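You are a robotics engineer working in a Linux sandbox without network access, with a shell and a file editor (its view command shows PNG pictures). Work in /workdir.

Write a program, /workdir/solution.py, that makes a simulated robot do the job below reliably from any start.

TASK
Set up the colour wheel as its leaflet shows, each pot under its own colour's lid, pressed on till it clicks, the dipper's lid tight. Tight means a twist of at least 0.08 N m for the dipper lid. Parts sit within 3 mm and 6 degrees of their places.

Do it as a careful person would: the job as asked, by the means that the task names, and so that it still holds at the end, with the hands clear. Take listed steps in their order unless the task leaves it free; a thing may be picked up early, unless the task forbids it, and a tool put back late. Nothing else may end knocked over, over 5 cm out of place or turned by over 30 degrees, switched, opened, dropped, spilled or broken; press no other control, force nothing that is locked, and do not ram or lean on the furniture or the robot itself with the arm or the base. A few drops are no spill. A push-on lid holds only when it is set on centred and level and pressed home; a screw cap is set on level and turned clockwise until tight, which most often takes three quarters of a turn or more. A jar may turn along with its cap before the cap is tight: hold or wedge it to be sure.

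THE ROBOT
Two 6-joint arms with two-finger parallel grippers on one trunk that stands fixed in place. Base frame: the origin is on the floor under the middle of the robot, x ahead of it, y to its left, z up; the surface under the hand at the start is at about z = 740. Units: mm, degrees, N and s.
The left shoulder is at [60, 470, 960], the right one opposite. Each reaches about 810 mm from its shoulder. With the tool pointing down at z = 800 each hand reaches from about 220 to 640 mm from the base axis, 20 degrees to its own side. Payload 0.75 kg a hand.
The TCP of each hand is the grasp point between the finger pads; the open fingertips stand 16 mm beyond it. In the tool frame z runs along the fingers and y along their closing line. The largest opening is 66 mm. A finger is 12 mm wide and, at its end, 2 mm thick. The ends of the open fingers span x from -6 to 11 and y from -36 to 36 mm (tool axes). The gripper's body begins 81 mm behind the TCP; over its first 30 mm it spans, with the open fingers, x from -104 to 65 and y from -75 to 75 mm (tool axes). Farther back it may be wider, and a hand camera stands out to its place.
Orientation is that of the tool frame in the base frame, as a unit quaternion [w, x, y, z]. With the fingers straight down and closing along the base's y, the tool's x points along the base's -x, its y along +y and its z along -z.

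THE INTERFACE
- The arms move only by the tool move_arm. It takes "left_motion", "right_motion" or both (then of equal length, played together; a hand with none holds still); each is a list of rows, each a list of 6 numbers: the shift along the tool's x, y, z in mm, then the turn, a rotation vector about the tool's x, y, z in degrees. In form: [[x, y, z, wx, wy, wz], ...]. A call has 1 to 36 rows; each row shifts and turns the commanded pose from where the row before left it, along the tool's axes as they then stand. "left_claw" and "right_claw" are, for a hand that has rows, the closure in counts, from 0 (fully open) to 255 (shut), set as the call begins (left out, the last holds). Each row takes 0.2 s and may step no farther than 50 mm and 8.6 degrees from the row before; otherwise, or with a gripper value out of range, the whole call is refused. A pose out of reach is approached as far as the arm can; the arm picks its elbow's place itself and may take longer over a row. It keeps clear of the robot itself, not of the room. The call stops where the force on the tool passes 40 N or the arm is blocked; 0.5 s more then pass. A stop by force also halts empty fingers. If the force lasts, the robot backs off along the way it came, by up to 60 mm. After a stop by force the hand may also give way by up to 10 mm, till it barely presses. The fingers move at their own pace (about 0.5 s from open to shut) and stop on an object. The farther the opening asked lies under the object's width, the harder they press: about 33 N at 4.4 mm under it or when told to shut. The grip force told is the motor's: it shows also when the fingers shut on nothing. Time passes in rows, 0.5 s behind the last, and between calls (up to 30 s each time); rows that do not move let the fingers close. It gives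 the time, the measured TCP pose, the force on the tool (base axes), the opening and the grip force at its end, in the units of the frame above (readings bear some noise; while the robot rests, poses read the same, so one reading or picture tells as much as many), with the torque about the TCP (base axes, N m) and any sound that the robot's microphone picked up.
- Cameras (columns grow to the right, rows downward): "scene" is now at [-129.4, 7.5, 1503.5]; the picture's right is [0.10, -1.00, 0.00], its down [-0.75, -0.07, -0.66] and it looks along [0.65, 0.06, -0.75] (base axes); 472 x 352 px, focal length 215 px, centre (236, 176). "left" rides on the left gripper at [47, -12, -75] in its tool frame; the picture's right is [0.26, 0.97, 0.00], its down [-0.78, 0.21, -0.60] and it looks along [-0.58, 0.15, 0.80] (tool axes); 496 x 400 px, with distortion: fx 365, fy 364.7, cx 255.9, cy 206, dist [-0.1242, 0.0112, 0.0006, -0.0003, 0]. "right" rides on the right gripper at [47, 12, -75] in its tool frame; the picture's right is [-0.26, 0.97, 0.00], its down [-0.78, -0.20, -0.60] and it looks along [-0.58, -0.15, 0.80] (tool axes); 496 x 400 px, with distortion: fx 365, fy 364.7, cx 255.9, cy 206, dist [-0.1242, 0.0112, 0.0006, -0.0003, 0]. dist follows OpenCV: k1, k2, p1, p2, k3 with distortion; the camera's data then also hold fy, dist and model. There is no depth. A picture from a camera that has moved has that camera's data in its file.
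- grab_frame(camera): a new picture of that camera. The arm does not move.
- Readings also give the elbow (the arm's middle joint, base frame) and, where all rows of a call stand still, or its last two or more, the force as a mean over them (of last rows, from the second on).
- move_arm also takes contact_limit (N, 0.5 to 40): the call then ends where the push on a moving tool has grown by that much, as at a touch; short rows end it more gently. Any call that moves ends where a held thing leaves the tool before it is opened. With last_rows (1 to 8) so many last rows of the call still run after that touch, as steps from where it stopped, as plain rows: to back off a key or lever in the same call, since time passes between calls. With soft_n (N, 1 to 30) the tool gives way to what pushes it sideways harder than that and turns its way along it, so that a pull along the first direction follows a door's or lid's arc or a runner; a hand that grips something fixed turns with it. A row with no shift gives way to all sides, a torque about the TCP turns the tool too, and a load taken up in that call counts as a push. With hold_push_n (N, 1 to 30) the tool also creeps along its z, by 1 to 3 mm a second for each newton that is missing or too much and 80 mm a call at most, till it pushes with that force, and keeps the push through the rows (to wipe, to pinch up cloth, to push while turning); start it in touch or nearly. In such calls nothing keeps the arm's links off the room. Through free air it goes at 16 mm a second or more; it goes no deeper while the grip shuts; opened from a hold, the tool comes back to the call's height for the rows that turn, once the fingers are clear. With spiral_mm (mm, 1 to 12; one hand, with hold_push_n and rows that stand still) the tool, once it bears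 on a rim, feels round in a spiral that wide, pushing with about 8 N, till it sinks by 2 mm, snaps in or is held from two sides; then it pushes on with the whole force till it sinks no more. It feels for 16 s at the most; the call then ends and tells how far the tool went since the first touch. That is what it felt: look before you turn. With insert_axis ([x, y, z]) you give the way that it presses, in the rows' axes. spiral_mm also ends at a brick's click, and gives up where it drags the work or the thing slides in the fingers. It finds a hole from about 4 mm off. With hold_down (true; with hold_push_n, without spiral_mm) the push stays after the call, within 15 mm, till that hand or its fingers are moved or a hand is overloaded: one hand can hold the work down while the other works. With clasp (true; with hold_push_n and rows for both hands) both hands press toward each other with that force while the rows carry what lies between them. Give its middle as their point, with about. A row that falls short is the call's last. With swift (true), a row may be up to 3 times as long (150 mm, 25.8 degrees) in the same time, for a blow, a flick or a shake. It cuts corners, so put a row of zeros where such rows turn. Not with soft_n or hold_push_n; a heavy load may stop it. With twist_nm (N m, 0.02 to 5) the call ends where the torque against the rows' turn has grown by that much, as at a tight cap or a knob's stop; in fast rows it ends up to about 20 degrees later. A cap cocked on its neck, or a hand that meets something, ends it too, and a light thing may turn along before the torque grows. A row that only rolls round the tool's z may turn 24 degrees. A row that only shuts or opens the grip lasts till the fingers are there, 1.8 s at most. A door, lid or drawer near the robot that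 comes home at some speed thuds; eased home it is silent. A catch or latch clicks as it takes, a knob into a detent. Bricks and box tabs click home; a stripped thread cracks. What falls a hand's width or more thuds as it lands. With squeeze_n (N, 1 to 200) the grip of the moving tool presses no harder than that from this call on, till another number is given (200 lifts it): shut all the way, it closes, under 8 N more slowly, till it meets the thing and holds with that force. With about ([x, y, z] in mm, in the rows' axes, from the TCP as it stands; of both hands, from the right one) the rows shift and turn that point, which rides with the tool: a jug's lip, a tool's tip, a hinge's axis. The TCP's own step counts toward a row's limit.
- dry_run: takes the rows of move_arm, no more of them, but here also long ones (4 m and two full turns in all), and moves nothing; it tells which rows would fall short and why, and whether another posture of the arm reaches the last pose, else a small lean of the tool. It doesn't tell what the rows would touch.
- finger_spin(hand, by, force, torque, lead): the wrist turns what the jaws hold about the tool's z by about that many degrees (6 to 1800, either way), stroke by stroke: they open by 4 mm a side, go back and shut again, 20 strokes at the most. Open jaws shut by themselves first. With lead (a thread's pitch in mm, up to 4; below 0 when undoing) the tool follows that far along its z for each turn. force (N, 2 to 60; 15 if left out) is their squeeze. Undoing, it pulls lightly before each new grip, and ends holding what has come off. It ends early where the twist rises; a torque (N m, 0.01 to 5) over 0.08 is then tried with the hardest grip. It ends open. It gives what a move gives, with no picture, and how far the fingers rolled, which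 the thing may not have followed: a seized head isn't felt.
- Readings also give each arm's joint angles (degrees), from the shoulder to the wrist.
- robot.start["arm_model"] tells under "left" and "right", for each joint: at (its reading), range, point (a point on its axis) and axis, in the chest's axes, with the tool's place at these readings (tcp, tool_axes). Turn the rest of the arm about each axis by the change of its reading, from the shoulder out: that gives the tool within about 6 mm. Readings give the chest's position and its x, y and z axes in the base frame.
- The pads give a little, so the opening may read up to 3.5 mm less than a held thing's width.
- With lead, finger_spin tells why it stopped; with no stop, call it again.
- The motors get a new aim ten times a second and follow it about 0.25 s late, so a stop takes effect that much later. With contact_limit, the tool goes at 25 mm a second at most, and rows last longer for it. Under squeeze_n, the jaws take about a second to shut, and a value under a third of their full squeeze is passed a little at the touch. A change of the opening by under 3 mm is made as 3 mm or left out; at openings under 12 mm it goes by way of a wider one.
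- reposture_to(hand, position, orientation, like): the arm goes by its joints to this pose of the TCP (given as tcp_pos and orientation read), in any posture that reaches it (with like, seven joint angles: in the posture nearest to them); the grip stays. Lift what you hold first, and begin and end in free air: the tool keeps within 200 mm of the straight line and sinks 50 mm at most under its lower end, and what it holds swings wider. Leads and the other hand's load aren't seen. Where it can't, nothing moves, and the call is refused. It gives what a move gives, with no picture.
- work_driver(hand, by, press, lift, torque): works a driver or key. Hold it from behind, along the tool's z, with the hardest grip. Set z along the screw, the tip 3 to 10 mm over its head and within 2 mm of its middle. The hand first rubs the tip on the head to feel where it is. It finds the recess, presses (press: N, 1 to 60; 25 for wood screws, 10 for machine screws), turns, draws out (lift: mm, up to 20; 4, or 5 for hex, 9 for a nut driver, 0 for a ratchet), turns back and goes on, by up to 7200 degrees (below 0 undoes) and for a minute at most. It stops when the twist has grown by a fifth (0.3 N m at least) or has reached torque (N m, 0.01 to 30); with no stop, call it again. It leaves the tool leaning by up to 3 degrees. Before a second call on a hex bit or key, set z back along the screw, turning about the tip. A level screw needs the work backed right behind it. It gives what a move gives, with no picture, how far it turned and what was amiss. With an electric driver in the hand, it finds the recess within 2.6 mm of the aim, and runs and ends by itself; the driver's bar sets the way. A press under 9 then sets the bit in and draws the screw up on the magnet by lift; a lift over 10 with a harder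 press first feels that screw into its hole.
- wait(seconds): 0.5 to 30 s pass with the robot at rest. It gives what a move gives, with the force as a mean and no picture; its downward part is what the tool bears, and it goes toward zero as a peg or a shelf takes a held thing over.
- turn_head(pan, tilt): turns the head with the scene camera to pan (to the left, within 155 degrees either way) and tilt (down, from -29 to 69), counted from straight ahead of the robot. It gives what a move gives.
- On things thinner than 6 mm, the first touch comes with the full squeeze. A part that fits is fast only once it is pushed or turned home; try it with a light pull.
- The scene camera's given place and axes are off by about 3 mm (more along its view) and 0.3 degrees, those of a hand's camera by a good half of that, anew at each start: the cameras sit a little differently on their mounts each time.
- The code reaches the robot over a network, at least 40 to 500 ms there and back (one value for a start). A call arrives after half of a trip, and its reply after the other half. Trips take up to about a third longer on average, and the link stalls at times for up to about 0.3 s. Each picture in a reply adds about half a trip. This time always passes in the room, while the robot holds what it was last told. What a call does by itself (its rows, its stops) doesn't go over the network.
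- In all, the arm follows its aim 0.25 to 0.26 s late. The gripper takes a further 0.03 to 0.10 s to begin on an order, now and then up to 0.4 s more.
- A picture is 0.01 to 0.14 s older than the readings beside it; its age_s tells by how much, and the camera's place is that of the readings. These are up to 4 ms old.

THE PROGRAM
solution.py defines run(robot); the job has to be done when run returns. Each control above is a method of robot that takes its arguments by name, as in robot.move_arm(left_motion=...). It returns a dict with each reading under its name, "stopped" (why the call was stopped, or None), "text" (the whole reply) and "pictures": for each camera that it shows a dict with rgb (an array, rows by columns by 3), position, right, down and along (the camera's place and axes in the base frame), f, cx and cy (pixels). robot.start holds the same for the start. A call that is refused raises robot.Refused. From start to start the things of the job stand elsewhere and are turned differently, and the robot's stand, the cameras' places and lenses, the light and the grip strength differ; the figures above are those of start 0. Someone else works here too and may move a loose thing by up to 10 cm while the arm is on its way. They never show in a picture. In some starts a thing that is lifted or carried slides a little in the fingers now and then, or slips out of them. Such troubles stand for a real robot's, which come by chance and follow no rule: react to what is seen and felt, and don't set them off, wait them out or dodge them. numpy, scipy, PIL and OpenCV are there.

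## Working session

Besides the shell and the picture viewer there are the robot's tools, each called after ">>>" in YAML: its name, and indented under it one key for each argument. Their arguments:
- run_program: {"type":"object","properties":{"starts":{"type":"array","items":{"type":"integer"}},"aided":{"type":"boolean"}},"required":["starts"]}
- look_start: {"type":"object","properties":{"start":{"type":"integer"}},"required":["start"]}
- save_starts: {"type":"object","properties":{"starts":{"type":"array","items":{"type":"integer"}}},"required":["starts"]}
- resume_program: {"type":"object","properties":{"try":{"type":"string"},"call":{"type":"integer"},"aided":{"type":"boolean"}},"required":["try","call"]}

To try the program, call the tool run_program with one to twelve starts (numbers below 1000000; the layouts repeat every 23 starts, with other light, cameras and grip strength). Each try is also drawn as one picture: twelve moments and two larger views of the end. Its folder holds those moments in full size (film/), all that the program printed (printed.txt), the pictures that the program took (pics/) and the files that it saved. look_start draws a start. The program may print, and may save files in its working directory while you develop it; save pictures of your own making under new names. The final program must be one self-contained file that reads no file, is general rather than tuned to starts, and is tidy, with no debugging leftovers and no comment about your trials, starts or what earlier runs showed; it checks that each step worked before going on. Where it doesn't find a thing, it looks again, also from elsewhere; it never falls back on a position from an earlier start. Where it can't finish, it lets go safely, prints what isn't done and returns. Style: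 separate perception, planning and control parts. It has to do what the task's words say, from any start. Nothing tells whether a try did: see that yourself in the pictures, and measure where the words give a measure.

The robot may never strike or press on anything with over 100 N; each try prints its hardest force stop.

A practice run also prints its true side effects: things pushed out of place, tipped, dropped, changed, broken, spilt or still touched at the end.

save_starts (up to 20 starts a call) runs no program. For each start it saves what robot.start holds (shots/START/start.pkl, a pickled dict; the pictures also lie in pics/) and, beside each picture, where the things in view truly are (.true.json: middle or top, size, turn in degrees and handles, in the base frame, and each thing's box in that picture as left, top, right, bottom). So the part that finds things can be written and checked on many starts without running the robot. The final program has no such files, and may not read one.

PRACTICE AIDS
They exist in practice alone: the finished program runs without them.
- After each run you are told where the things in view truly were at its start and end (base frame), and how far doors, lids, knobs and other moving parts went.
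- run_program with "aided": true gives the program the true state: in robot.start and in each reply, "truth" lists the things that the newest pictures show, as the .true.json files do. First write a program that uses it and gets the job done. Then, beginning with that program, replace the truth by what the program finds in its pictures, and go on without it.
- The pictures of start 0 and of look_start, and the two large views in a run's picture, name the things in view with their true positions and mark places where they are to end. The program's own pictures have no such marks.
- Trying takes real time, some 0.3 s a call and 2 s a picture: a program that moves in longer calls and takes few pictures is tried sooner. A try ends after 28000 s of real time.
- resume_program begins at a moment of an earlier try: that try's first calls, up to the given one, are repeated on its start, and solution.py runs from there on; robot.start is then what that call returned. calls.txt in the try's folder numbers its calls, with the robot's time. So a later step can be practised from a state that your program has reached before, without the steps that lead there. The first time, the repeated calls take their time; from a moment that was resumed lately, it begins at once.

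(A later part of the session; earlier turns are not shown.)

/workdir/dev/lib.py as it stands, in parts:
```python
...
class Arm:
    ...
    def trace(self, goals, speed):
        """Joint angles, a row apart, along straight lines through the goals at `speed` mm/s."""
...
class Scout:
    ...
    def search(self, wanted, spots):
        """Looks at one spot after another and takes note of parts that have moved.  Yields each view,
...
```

View /workdir/tmp/a.png

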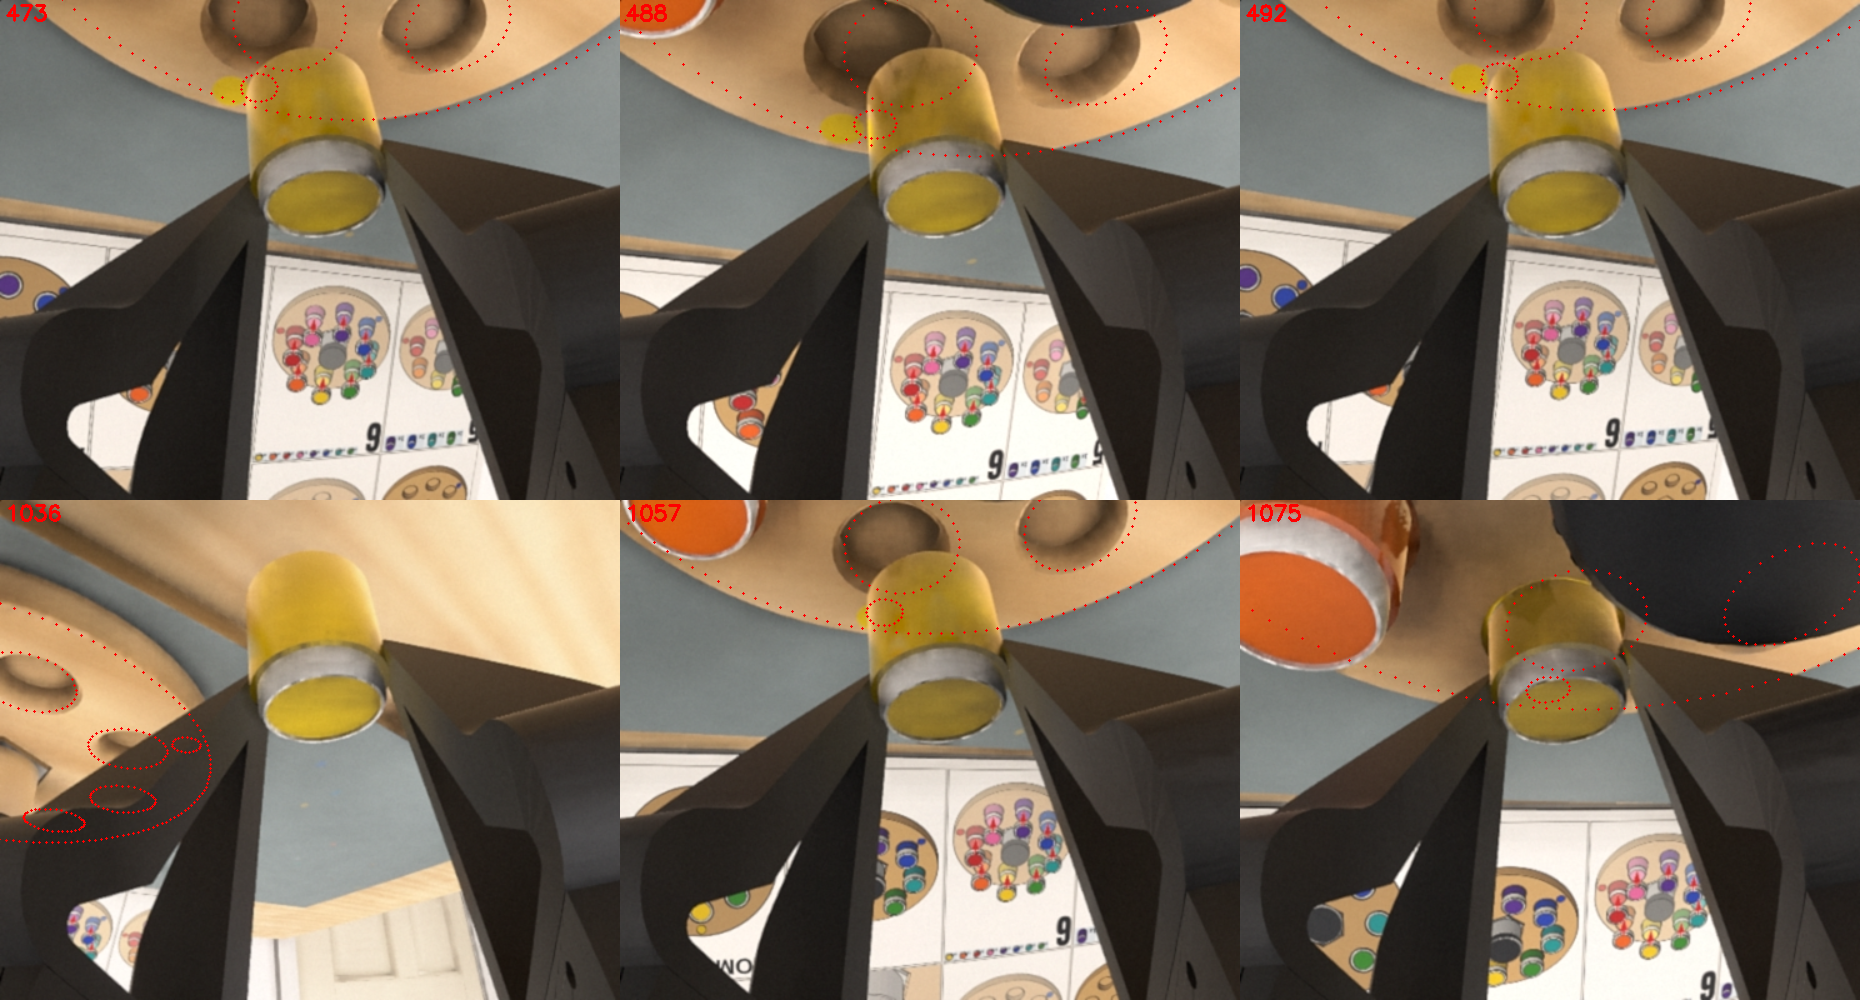

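```bash
cd /workdir && head -32 runs/037_start126/trace.txt | cut -c1-150; python3 - <<'EOF'
import re,glob,numpy as np
for f in sorted(glob.glob('/workdir/runs/03[37]*/trace.txt')):
    L=open(f).read().split('\n'); D=[];no=0
    for a,b in zip(L,L[1:]):
        m=re.search(r'wheel (True|False) \[(.*?)\]',b)
        if m and '< hover' in a:
            if m[1]=='True': D.append(np.linalg.norm(np.array(m[2].split(),float)[:2]))
            else: no+=1
    print(f[14:-10],len(D),'fail',no,'median %.1f p90 %.1f max %.1f'%(np.median(D),np.percentile(D,90),max(D)),'foot-no',sum('locate_foot' in l and 'False' in l for l in L))
EOF
```

```text
   6  > calibrate_both 
  48   wheel True [  1.3 -30.7   0.1] -2.4
  48   < find_wheel L = [506.3 -48.5 769.2]<0.1@-156
  48  < calibrate_both = None
  48  > survey 
  80  < survey = None
  80  > carry orange pot
  82   < recognise orange pot [661.9 -15.6 786. ]<0.0@-42 = [662.2 -17.  786. ]<0.0@-23
  82   < locate orange pot = None
  82   plan orange pot [662.2 -17.  786. ]<0.0@-23 Move(30.0 R lean 55 goal [ 563.6 -274.9  786. ]<0.0@0)
  85   < recognise orange pot [662.2 -17.  786. ]<0.0@-23 = [661.1 -13.7 786.3]<0.1@-135
  89   < settle R [650.  -23.  788.3]<124.9@40 [ 3.2  0.  16.5] = [-0.1 -0.3  0.6]
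  90   < pick R orange pot [-11.1  -9.3   2. ]<125.0@40 = True
  90   > set_down R [ 563.6 -274.9  786. ]<0.0@0
  94    < recognise orange pot [ 567.6 -296.1  824.7]<0.5@-78 = [ 568.6 -301.   824.7]<0.4@112
  94    < hover R [ 566.2 -289.4  785.7]<126.0@100 = 
  96    < settle R [ 565.1 -284.6  792. ]<125.1@100 [21.4 -0.1 27. ] = [ 0.6 -1.8 -0.6]
  97    < lower R [ 565.1 -284.6  785.5]<125.1@100 = 1.79
 100    < let_go R pot = None
 100   < set_down = None
 100  < carry = None
 100  > install dipper
 100   > carry dipper
 104    < recognise dipper [638.3 297.6 801.6]<0.0@162 = [638.2 297.1 801.6]<0.0@169
 110    < recognise dipper [638.2 297.1 801.6]<0.0@169 = None
 110    < recognise dipper [638.2 297.1 801.6]<0.0@169 = None
 110    < recognise dipper [638.2 297.1 801.6]<0.0@169 = None
 110    < locate_foot  = False
 110    traces 2
 116    < find_pose dipper [638.4 302.7 775. ] = None
 122    < find_pose dipper [666.4 306.7 775. ] = None
 124    < recognise dipper [638.2 297.1 801.6]<0.0@169 = None
033_start27 18 fail 0 median 0.6 p90 1.0 max 1.7 foot-no 0
033_start31 18 fail 0 median 0.5 p90 1.1 max 1.3 foot-no 1
033_start32 20 fail 0 median 0.6 p90 1.1 max 1.2 foot-no 0
033_start35 18 fail 0 median 0.5 p90 1.1 max 1.5 foot-no 0
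033_start37 18 fail 0 median 0.8 p90 1.4 max 1.7 foot-no 0
033_start38 19 fail 0 median 0.9 p90 1.6 max 2.4 foot-no 0
033_start39 13 fail 0 median 0.7 p90 0.9 max 1.5 foot-no 0
033_start40 20 fail 1 median 0.9 p90 1.1 max 1.3 foot-no 3
033_start42 21 fail 0 median 0.7 p90 1.3 max 1.9 foot-no 0
033_start43 19 fail 0 median 0.4 p90 1.1 max 1.2 foot-no 0
033_start44 19 fail 0 median 0.7 p90 1.4 max 1.8 foot-no 0
033_start57 7 fail 3 median 0.8 p90 1.4 max 1.6 foot-no 0
037_start115 18 fail 0 median 0.7 p90 1.1 max 1.5 foot-no 0
037_start116 19 fail 0 median 0.8 p90 1.5 max 2.3 foot-no 0
037_start117 18 fail 0 median 0.8 p90 1.3 max 2.2 foot-no 0
037_start118 18 fail 0 median 0.7 p90 1.4 max 1.5 foot-no 0
037_start120 19 fail 1 median 0.7 p90 1.6 max 2.2 foot-no 0
037_start121 18 fail 0 median 0.5 p90 1.2 max 1.3 foot-no 2
037_start122 18 fail 1 median 0.9 p90 1.8 max 2.4 foot-no 0
037_start125 18 fail 0 median 0.8 p90 1.2 max 1.5 foot-no 2
037_start126 19 fail 31 median 0.9 p90 2.5 max 4.1 foot-no 4
037_start128 19 fail 0 median 0.6 p90 1.1 max 1.6 foot-no 0
037_start133 18 fail 0 median 0.7 p90 1.2 max 1.6 foot-no 0
037_start137 19 fail 1 median 0.5 p90 1.5 max 1.7 foot-no 0
```

```bash
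cd /workdir && cp -r src src_bak_037 && wc -l src/*.py && cat src/f_job.py
```

```text
   272 src/a_head.py
   385 src/b_view.py
   352 src/c_parts.py
   136 src/c_tumbled.py
   469 src/d_plan.py
   199 src/e_arm.py
   219 src/f_job.py
   334 src/g_work.py
  2366 total


# ======================================================================================
# The job: finding its bearings
# ======================================================================================

# Views of the wheel for calibration: distance, and the tool's yaw, pitch and roll in degrees.
CALIBRATION_VIEWS = ((300, 0, -10, 0), (240, 35, 5, 0), (330, 30, 0, 35), (220, 0, 12, -30), (250, -35, 5, 0),
                     (330, -30, 0, -35), (210, 0, 12, 30), (250, 0, 22, 0), (185, 0, 5, 0))
HEAD_POSES = ((0, 50), (0, 38), (25, 50), (-25, 50), (0, 62))


class Stuck(Exception):
    """The job can't go on."""


class Scout:
    """Moves the hands' cameras over the table and keeps the table's model up to date."""

    def __init__(self, robot):
        self.robot = robot
        self.arms = [Arm(robot, hand) for hand in HANDS]
        self.out = set(self.arms)  # the arms that aren't parked
        self.unsure = set()  # the loose parts that may have tumbled
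        self.table = None

    def travel(self, arm, goal, opening=FULL_OPENING):
        """Takes the tool up, across and down to the goal.  False if the arm was stopped."""
        for other in self.out - {arm}:
            self.park(other)
        self.out.add(arm)
        up, *across = carrying(arm, self.table, goal) if arm.load else crossing(arm, goal)
        return ((up[2, 3] < arm.pose[2, 3] + 3 or arm.move(up, speed=110.0))
                and arm.move(*across, speed=130.0 if arm.load else 220.0, opening=None if arm.load else opening)
                and (abs(across[-1][2, 3] - goal[2, 3]) < 1 or arm.move(goal, speed=110.0)))

    def park(self, arm):
        up, *across = crossing(arm, parking(arm))
        arm.move(up, speed=110.0)
        arm.move(*across, speed=220.0, opening=FULL_OPENING)
        self.out.discard(arm)

    def find_table(self):
        """Finds the wheel and the mat with the head's camera."""
        for arm in self.arms:
            self.park(arm)
        for pan, tilt in HEAD_POSES:
            self.robot.turn_head(pan=pan, tilt=tilt)
            picture = self.robot.grab_frame(camera="scene")["pictures"]["scene"]
            view = View(picture, camera_pose(picture))
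            wheel, contrast = search_wheel(view, upright(view.on_level(view.centre, WHEEL_Z)), 330)
            if contrast > 0.45:
                self.table = Table(search_mat(view, wheel[:3, 3]), wheel)
                return
        raise Stuck("the colour wheel was not found")

    def calibrate(self, arm):
        """Fits the arm's errors to views of the wheel, starting afresh if the wheel is moved.
        Gives what the fit was made from."""
        table, model = self.table, None
        for distance, *turns in CALIBRATION_VIEWS * 4:
            goal = viewpoint(arm, table, table.wheel[:3, 3], distance, *rad(turns))
            if goal is None or not self.travel(arm, goal):
                continue
            picture = arm.picture()
            if model is None:
                start = self.robot.start
                arm.mount = locate_camera([(start["pictures"][arm.hand], start[arm.hand + "_gripper_width"]),
                                           (picture, arm.opening)], arm.mount)
                model = ArmModel(arm.read_chain, arm.mount, [])
            view = arm.view(picture)
            seen = sight_bare_wheel(view, table.wheel, oriented=bool(model.sightings))
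            if seen is None:
                continue
            if np.linalg.norm(seen[:3, 3] - table.wheel[:3, 3]) > 35:
                model.sightings.clear()
            model.sightings.append((arm.angles, inverse(view.pose) @ seen))
            [truth], wheel, misfit = fit_arms([model], levelled(seen, WHEEL_Z))
            if misfit > 1.5:
                del model.sightings[:-1]
                table.wheel = levelled(seen, WHEEL_Z)
                continue
            (arm.chain, arm.mount), table.wheel = truth, wheel
            if len(model.sightings) == len(CALIBRATION_VIEWS):
                return model
        raise Stuck(f"the {arm.hand} hand's camera gave no steady view of the wheel")

    def calibrate_both(self):
        """Calibrates each arm, makes sure that both saw the wheel in one place, and fits them together."""
        models, wheels = {}, {}
        for arm in self.arms:
            models[arm], wheels[arm] = self.calibrate(arm), self.table.wheel
        for arm in self.arms * 3:
            moved = inverse(wheels[arm]) @ self.find_wheel(arm)
            if np.linalg.norm(moved[:3, 3]) < 3:
                break
            wheels[arm] = self.table.wheel
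            models[arm].sightings[:] = [(angles, seen @ moved) for angles, seen in models[arm].sightings]
        truths, self.table.wheel, _ = fit_arms(list(models.values()), levelled(self.table.wheel, WHEEL_Z))
        for arm, truth in zip(models, truths):
            arm.chain, arm.mount = truth

    def find_wheel(self, arm):
        """Looks for the wheel from above, and all round its last place if it isn't there."""
        table = self.table
        for offset in ((0, 0), (0, 90), (0, -90), (90, 0), (-90, 0)):
            goal = viewpoint(arm, table, table.wheel[:3, 3] + [*offset, 0], 300, pitch=rad(-15), high=0.1)
            if goal is not None and self.travel(arm, goal):
                view = arm.view()
                guess, _ = search_wheel(view, table.wheel, 140, table.empty_wells())
                if self.update_wheel(arm, view, guess, (10, 6, 3, 2), least=50):
                    return table.wheel
        raise Stuck("the colour wheel was lost")

    def update_wheel(self, arm, view, guess, spans=(6, 3, 2), least=12):
        """Fits the wheel near a guess, leaving out what parts cover.  False if it isn't there."""
        table = self.table
        view = view.without([apply(guess @ seat, part_shape(part.kind)) for part, seat in table.seated.items()]
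                            + [apply(pose, part_shape(part.kind)) for part, pose in table.loose.items()]
                            + [apply(arm.pose, points) for points in arm.load_shape()])
        outline = wheel_outline(table.empty_wells(), THE_DIPPER not in table.seated)
        fit = fit_outline([view], guess, outline, spans, doubt_of(6, 1.0, 0.3, 4), levelled(guess, WHEEL_Z))
        if fit.matched < least or fit.share < 0.55:
            return False
        table.wheel = fit.pose
        return True

    def look_down(self, point):
        """A view from high above a point, by the nearer hand that can give one; None if none can."""
        for arm in sorted(self.arms, key=lambda arm: -arm.side * point[1] - 40 * (arm in self.out)):
            goal = viewpoint(arm, self.table, point, 290, pitch=rad(-21), high=0.2)
            if goal is not None and self.travel(arm, goal):
                return arm.view()
        return None

    def survey(self):
        """Looks over the whole table: first for the mat's edges, then for all parts."""
        table = self.table
        views = [view for view in map(self.look_down, survey_spots(table, 0)) if view]
        doubt = doubt_of(8, 0.1, 0.02, 1.5)
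        table.mat = fit_outline(views, table.mat, mat_outline(), (24, 12, 6, 3), doubt, slack=1.5).pose
        table.loose = agree([sighting for view in views for sighting in sight_parts(view, table)])
        missing = [part for part in STEPS if part not in table.loose]
        gaps = survey_spots(table, 1) + survey_spots(table, 2)
        if missing and not any(found for _, found in self.search(missing, gaps)):
            raise Stuck(", ".join(f"the {part}" for part in missing if part not in table.loose) + " could not be found")

    def search(self, wanted, spots):
        """Looks at one spot after another and takes note of parts that have moved.  Yields each view,
        and whether the wanted parts have been found."""
        table, known, sightings = self.table, self.table.poses(), []
        for view in filter(None, map(self.look_down, spots)):
            sightings += [sighting for sighting in sight_parts(view, table) if not mistaken(sighting, known)]
            found = agree(sightings)
            table.loose.update({part: pose for part, pose in found.items() if part not in table.loose
                                or np.linalg.norm(pose[:3, 3] - table.loose[part][:3, 3]) > 10})
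            for part in wanted:
                pose = recognise(view, part, table.loose[part]) if part in table.loose else None
                if pose is not None and not mistaken(Sighting(part, view.eye, pose, 1.0), table.poses()):
                    table.loose[part] = found[part] = pose
            yield view, all(part in found for part in wanted)

    def look_round(self, point, count=3):
        """Close views of a point from some sides."""
        arm, views = max(self.arms, key=lambda arm: arm.side * point[1]), []
        for yaw in rad(40) * (np.arange(count) - (count - 1) / 2):
            goal = viewpoint(arm, self.table, point, 185, yaw, rad(-10), high=0.0)
            if goal is not None and self.travel(arm, goal):
                views.append(arm.view())
        return views

    def locate(self, part):
        """Makes sure where a loose part is, looking ever farther round its last place, and closely at
        whatever may be the part."""
        def found_among(points):
            for point in sorted(points, key=lambda point: np.linalg.norm(point - place)):
                tries = sum(np.linalg.norm(point - other) < 15 for other in examined)
                examined.append(point)
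                if tries < 2 and self.examine(part, point, self.look_round(point, 3 + tries)):
                    return True
            return False

        def on_wheel(point):
            return table.off_wheel(point) < part.kind.radius

        table, examined = self.table, []
        place, seat = (middle_of(part.kind, pose) for pose in (table.loose[part], table.seat(part)))
        if (part in self.unsure or on_wheel(place)) and found_among([place, seat] if on_wheel(place) else [place]):
            return
        spots = sorted((spot for sweep in range(3) for spot in survey_spots(table, sweep)),
                       key=lambda spot: np.linalg.norm(spot - place))
        for view, found in self.search([part], [place, *(place + ring(70.0, 4)[0]), *spots]):
            middle = middle_of(part.kind, table.loose[part])
            if found and (part in self.unsure or on_wheel(middle)) and found_among([middle]):
                return
            if found and not on_wheel(middle) and (part is not THE_DIPPER or self.locate_foot(self.look_round(middle))):
                return
            if found_among(traces_of(view, table, part)):
                return
        raise Stuck(f"the {part} could not be found")

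    def examine(self, part, point, views):
        """Looks in close views for a part that may rest near a point in any way.  False if it isn't there."""
        table = self.table
        pose = find_pose(views, part, point) if len(views) > 1 else None
        if pose is None or table.is_another(part, pose) or table.sinks(part.kind, pose):
            return False
        table.loose[part] = table.settled(part.kind, pose)
        return part is not THE_DIPPER or tilt_of(pose) > TIPPED or self.locate_foot(views)

    def locate_foot(self, views):
        """Finds out how the dipper's six-sided foot is turned.  False if the views don't agree."""
        sights = [(view, seen) for view in views
                  if (seen := recognise(view, THE_DIPPER, self.table.loose[THE_DIPPER])) is not None]
        if len(sights) < 2 or np.ptp([seen[:3, 3] for _, seen in sights], axis=0).max() > 5:
            return False
        pose = sights[-1][1]
        self.table.loose[THE_DIPPER] = frame(turn_onto(UP, pose[:3, 2]) @ turn_z(orient_dipper(sights)), pose[:3, 3])
        return True
```

```bash
cd /workdir && cat src/g_work.py
```

```text
# ======================================================================================
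# The job: setting up the wheel
# ======================================================================================

ATTEMPTS = 12
LAID_DOUBT, SEATED_DOUBT = doubt_of(3, 3, 4, 0.01), doubt_of(3, 0.5, 1.5, 0.01)
RESTING_DROPS = (0.5, 3.0)
MOST_TURN = rad(36)
# A load that meets the far edge of its seat jams there, while the near edge leads it in; so it is aimed
# a little short, and feels its way back first.  Steps are away from the shoulder, sideways and up.
SEATING_AIM = np.array([-0.9, 0.0, 0.0])
FEELING_STEPS = np.array([[-1.5, 0, 0], [-1, 1.5, 0], [-1, -1.5, 0], [-2.5, 0, 0], [0.8, 1.5, 0], [0.8, -1.5, 0]])
PRESS_FORCES = (10.0, 17.0, 24.0, 30.0)
SCREW_PUSH, SCREW_SQUEEZE, SCREW_TWIST = 5.0, 22.0, 0.2


class Job(Scout):
    """Carries the parts to the wheel in the leaflet's order and fastens them."""

    def __init__(self, robot):
        super().__init__(robot)
        self.done = []

    def perform(self):
        self.find_table()
        self.calibrate_both()
        self.survey()
        self.fetch_wheel()
        for part in STEPS * 3:
            if shut_in(self.arms, self.table, part):
                self.carry(part, direct=False)
        for part in STEPS:
            self.install(part)

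    def install(self, part):
        for _ in range(ATTEMPTS):
            self.fetch_wheel()
            arm = self.carry(part)
            if arm and self.inspect(arm, part) and self.fasten(arm, part):
                self.done.append(part)
                return
        raise Stuck(f"the {part} would not go into its place")

    def fetch_wheel(self):
        """Draws the wheel nearer if some of its wells are out of reach, after clearing its way."""
        for _ in range(6):
            if seats_in_reach(self.arms, self.table.wheel, rad(36)) or not (drag := plan_drag(self.arms, self.table)):
                return
            if drag.blockers:
                self.carry(drag.blockers[0], direct=False)
            else:
                self.drag_wheel(drag.arm, drag.tool, drag.shift)
                self.find_wheel(drag.arm)

    def drag_wheel(self, arm, tool, shift):
        """Sets the shut fingers into a well and draws the wheel along, making up for what the arm lags."""
        table, wheel = self.table, self.table.wheel
        if not (self.travel(arm, backed(tool, STANDOFF), 0.0) and self.update_wheel(arm, arm.view(), wheel)):
            return
        tool = table.wheel @ inverse(wheel) @ tool
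        arm.move(shifted(tool, 25 * UP), shifted(tool, 12 * UP), speed=60.0)
        arm.settle(shifted(tool, 12 * UP), TIP, level=2.0)
        lag = np.zeros(3)
        for goal in (shifted(tool, share * shift) for share in (0.0, 0.5, 0.8, 1.0, 1.0)):
            if not arm.move(shifted(goal, lag), speed=25.0, learn=False):
                break
            lag = np.clip(lag + 0.8 * (goal[:3, 3] - arm.pose[:3, 3]) * [1, 1, 0], -30, 30)
        table.wheel = shifted(table.wheel, (arm.pose[:3, 3] - tool[:3, 3]) * [1, 1, 0] - WELL_SLACK * unit(shift))
        arm.move(shifted(arm.pose, -5 * unit(shift)), shifted(arm.pose, 30 * UP - 8 * unit(shift)), speed=40.0)

    def carry(self, part, direct=True):
        """Makes one move with a loose part.  Gives the arm if that has left it in its seat."""
        table = self.table
        self.locate(part)
        move = plan_move(self.arms, table, part, direct)
        if move.arm is None:
            if direct:
                self.make_room(part)
            return None
        try:
            if self.pick(move.arm, part, move.grasp):
                if move.goal is None and self.seat(move.arm):
                    return move.arm
                self.set_down(move.arm, move.goal)
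        except Slipped:
            middle = middle_of(part.kind, move.arm.pose @ move.arm.held)
            table.loose[part] = upright(np.r_[middle[:2], table.floor(middle) + part.kind.height])
            move.arm.load = None
            self.unsure.add(part)
        return None

    def make_room(self, part):
        other = blocker_of(self.arms, self.table, part)
        if other is None:
            raise Stuck(f"no hand can take the {part} to its place")
        self.carry(other, direct=False)

    def pick(self, arm, part, grasp):
        """Takes hold of a loose part.  False if it is not where it was, or not in the grip."""
        table, kind = self.table, part.kind
        if not self.travel(arm, backed(table.loose[part] @ grasp, STANDOFF), kind.opening):
            return False
        self.unsure.add(part)
        if (pose := recognise(arm.view(), part, table.loose[part])) is None:
            return False
        table.loose[part], tool = pose, pose @ grasp
        if not arm.move(backed(tool, 15), tool, speed=60.0):
            return False
        if np.linalg.norm(arm.settle(tool, TIP, level=1.2, tries=3)) < 7:
            arm.grip(0.0)
        if abs(arm.opening - kind.width) > 3:
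            self.let_go(arm, kind)
            return False
        self.unsure.remove(part)
        arm.heard = ""
        arm.load, arm.held = part, inverse(arm.pose) @ table.loose.pop(part)
        arm.held[1, 3] = 0.0
        return True

    def let_go(self, arm, kind):
        arm.load = None
        arm.relax()
        arm.grip(kind.opening)
        arm.move(backed(arm.pose, STANDOFF), speed=70.0)

    def hover(self, arm, tool):
        """Brings the load above its place of release and sees how it sits in the fingers.  Gives the view."""
        for _ in range(3):
            if self.travel(arm, hovering(tool)):
                break
        return self.view_load(arm)

    def view_load(self, arm):
        view = arm.view()
        if (seen := recognise_held(view, arm.load, arm.pose, arm.pose @ arm.held)) is not None:
            arm.held = inverse(arm.pose) @ seen
        return view

    def lower(self, arm, tool, entry=None):
        """Lowers the load straight down.  If it enters something `entry` mm above the end, the aim is
        set right just before and just after that.  Gives how far short of the end it stays."""
        foot = apply(arm.held, -arm.load.kind.height * UP)
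        above = shifted(tool, ((entry or 4.0) + 2.5) * UP)
        arm.move(shifted(tool, (HOVER - 5) * UP), above, speed=60.0)
        arm.settle(above, foot, level=0.9 if entry else 2.0)
        if entry:
            inside = shifted(tool, (entry - 1.5) * UP)
            arm.move(inside, speed=20.0, learn=False)
            arm.settle(inside, foot, level=0.6, height=2.5, tries=3, learn=False)
        arm.move(tool, speed=20.0, learn=False)
        return arm.pose[2, 3] - tool[2, 3]

    def set_down(self, arm, goal=None):
        """Stands the load on the given spot or on another free one; failing that, lays it down as it is."""
        table, part = self.table, arm.load
        for spot in [goal] * (goal is not None) + table.free_spots(part):
            if (tool := plan_release(arm, table, spot, RESTING_DROPS)) is None:
                continue
            self.hover(arm, tool)
            if (tool := plan_release(arm, table, spot, RESTING_DROPS, MOST_TURN)) is not None:
                self.lower(arm, tool)
                break
        else:
            if (tool := plan_riddance(arm, table)) is None or not self.travel(arm, tool):
                raise Stuck(f"there is no place to put the {part} down")
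            spot = levelled(arm.pose @ arm.held, MAT_Z + part.kind.height)
        if tilt_of(arm.pose @ arm.held) > rad(10):
            self.unsure.add(part)
        table.loose[part] = frame(spot[:3, :3], np.r_[(arm.pose @ arm.held)[:2, 3], spot[2, 3]])
        self.let_go(arm, part.kind)

    def seat(self, arm):
        """Lays the load into its seat and lets go of it.  False if it is still in the hand."""
        table, part, base = self.table, arm.load, base_of(arm.load)
        depth = part.kind.height - {LID: LID_LAID, CAP: CAP_LAID}[part.kind] if base else WELL_DEPTH
        drops = (-1.0,) if base else (1.0, 3.5, MOST_DROP)
        wheel_sure = False
        for _ in range(4):
            if (tool := plan_release(arm, table, table.seat(part), drops)) is None:
                break
            if not self.check_seat(arm, self.hover(arm, tool)) and not wheel_sure:
                self.find_wheel(arm)
                wheel_sure = True
                continue
            seat, wheel_sure = table.seat(part), False
            if (tool := plan_release(arm, table, seat, drops, MOST_TURN)) is None:
                continue
            if self.insert(arm, tool, depth - ((tool @ arm.held)[2, 3] - seat[2, 3])):
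                table.seated[part] = inverse(table.wheel) @ seat
                self.let_go(arm, part.kind)
                return True
        return False

    def insert(self, arm, tool, way_in):
        """Lowers the load into its seat.  True if it is upright and far enough in to slide home when let go."""
        kind, height = arm.load.kind, (tool @ arm.held)[2, 3]
        if kind is CAP:
            self.lower(arm, tool, way_in)
            self.wiggle(arm, tool, np.vstack([ring(2.0, 6)[0], ring(2.0, 6)[0][:1]]))
            return True
        tool = shifted(tool, arm.bearing() @ SEATING_AIM)
        caught = 0.6 * way_in if kind is LID else way_in - 1.2
        if self.lower(arm, tool, way_in) < (caught if kind is DIPPER else 0.6 * way_in):
            return True
        self.wiggle(arm, tool, FEELING_STEPS @ arm.bearing().T)
        self.view_load(arm)
        pose = arm.pose @ arm.held
        return pose[2, 3] - height < caught and tilt_of(pose) < rad(4.5)

    def check_seat(self, arm, view):
        """Brings the wheel, and the part that a lid is to close, up to date from a close view."""
        table, base = self.table, base_of(arm.load)
        found = self.update_wheel(arm, view, table.wheel, (12, 6, 3, 2))
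        view = view.without([apply(arm.pose, points) for points in arm.load_shape()])
        if base and (seen := recognise(view, base, table.wheel @ table.seated[base], SEATED_DOUBT)) is not None:
            table.seated[base] = inverse(table.wheel) @ seen
            return True
        return found

    def wiggle(self, arm, tool, steps):
        """Feels for the way in, bearing down lightly, with a load that has landed on an edge."""
        start = arm.pose[2, 3]
        lightly = shifted(tool, max(0.0, start - 5.5 - tool[2, 3]) * UP)
        for step in steps:
            arm.follow([arm.chain.solve(shifted(lightly, step))], learn=False)
            if arm.pose[2, 3] < start - 2.5:
                break
        arm.move(tool, speed=20.0, learn=False)

    def inspect(self, arm, part):
        """Whether a part that has just been let go sits well in its seat; if not, it counts as loose.
        Where the first look leaves a doubt, as it does with the shiny dipper, the wheel and the part
        are sought afresh."""
        table, view, post = self.table, arm.view(), arm.pose
        self.update_wheel(arm, view, table.wheel)
        seat = table.seat(part)
        pose = recognise(view, part, seat, LAID_DOUBT)
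        if pose is not None and sits(pose, seat) and part is not THE_DIPPER:
            guess = frame(seat[:3, :3], np.r_[pose[:2, 3], seat[2, 3]])
            pose = fit_part(view, part.kind, guess, 2.0, SEATED_DOUBT).pose
        else:
            self.find_wheel(arm)
            self.unseat(part, table.seat(part) if pose is None else pose)
            self.locate(part)
            if not (sits(table.loose[part], table.seat(part)) and self.travel(arm, post)):
                return False
            pose = levelled(table.loose.pop(part), seat[2, 3])
        table.seated[part] = inverse(table.wheel) @ pose
        return True

    def unseat(self, part, pose):
        del self.table.seated[part]
        self.table.loose[part] = pose

    def fasten(self, arm, part):
        fast = self.press(arm, part) if part.kind is LID else self.screw() if part.kind is CAP else True
        if not fast:
            self.unseat(part, self.table.wheel @ self.table.seated[part])
        return fast

    def press(self, arm, part):
        """Presses on a lid's middle with the shut fingers' lower corner till it snaps."""
        top, rotation = (self.table.wheel @ self.table.seated[part])[:3, 3], arm.pose[:3, :3]
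        corner = TIP + np.clip(-25 * rotation[2, 0], -5, 5) * np.array([1.0, 0.0, 0.0])
        tool = frame(rotation, top - rotation @ corner)
        if "snap" not in arm.heard:
            arm.grip(0.0)
            arm.move(shifted(tool, 12 * UP), shifted(tool, 3 * UP), speed=50.0)
            arm.settle(shifted(tool, 3 * UP), corner)
            arm.move(shifted(tool, -2 * UP), speed=15.0, learn=False)
            angles = arm.angles
            for force in PRESS_FORCES:
                ramp = [arm.pushing(angles, corner, force - less) for less in (4, 2, 0)]
                if not arm.send(ramp) or "snap" in arm.heard:
                    break
            arm.move(shifted(arm.pose, 12 * UP), backed(tool, STANDOFF - 8), speed=60.0, learn=False)
        return "snap" in arm.heard

    def screw(self):
        """Turns the dipper's lid clockwise, stroke by stroke, till it resists and sits low and level."""
        table = self.table
        for _ in range(5):
            cap = table.wheel @ table.seated[THE_CAP]
            arm, tools = plan_strokes(self.arms, table, cap)
            if arm is None or not self.travel(arm, backed(tools[0], STANDOFF)):
                return False
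            arm.move(backed(tools[0], 15), speed=60.0)
            tight = any(self.stroke(arm, [shifted(tool, -0.7 * count * UP) for tool in tools]) for count in range(3))
            arm.move(backed(arm.pose, STANDOFF), speed=70.0)
            view = arm.view()
            self.update_wheel(arm, view, table.wheel)
            cap = recognise(view, THE_CAP, cap, doubt_of(2, 3, 3, 0.01))
            if cap is None or tilt_of(cap) > rad(5):
                return False
            table.seated[THE_CAP] = inverse(table.wheel) @ cap
            if tight and table.seated[THE_CAP][2, 3] < DIPPER.height - WELL_DEPTH + CAP_HOME + 1.8:
                return True
        return False

    def stroke(self, arm, tools):
        """Goes back round the lid with open jaws, grips it and turns it.  True if it resists."""
        nearest = int(np.argmin([np.linalg.norm(step_between(arm.pose, tool)[3:]) for tool in tools]))
        arm.move(*tools[nearest::-3], tools[0], speed=150.0)
        arm.settle(tools[0], TIP, level=1.2, height=1.0, tries=3)
        arm.grip(0.0, SCREW_SQUEEZE)
        path = [arm.chain.solve(tool) for tool in tools]
        commands = [arm.pushing(angles, TIP, SCREW_PUSH, np.sign(angles - before) * [1, 0, 0, 1, 0, 1])
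                    for before, angles in zip(path, path[1:])]
        arm.send(commands, twist_nm=SCREW_TWIST)
        tight = "torque grew" in str(arm.reply["stopped"]) and abs(arm.opening - CAP.width) < 3
        arm.relax()
        arm.grip(FULL_OPENING)
        return tight

    def finish(self):
        """Puts down whatever a hand still holds, and takes the hands out of the way."""
        for arm in self.arms:
            if arm.load:
                with suppress(Stuck, Slipped):
                    self.set_down(arm)
                arm.load = None
            self.park(arm)


def run(robot):
    job = Job(robot)
    try:
        job.perform()
    except (Stuck, robot.Refused) as trouble:
        print(f"Stopped: {trouble}.")
        print("Not done:", ", ".join(str(part) for part in STEPS if part not in job.done))
    job.finish()
```

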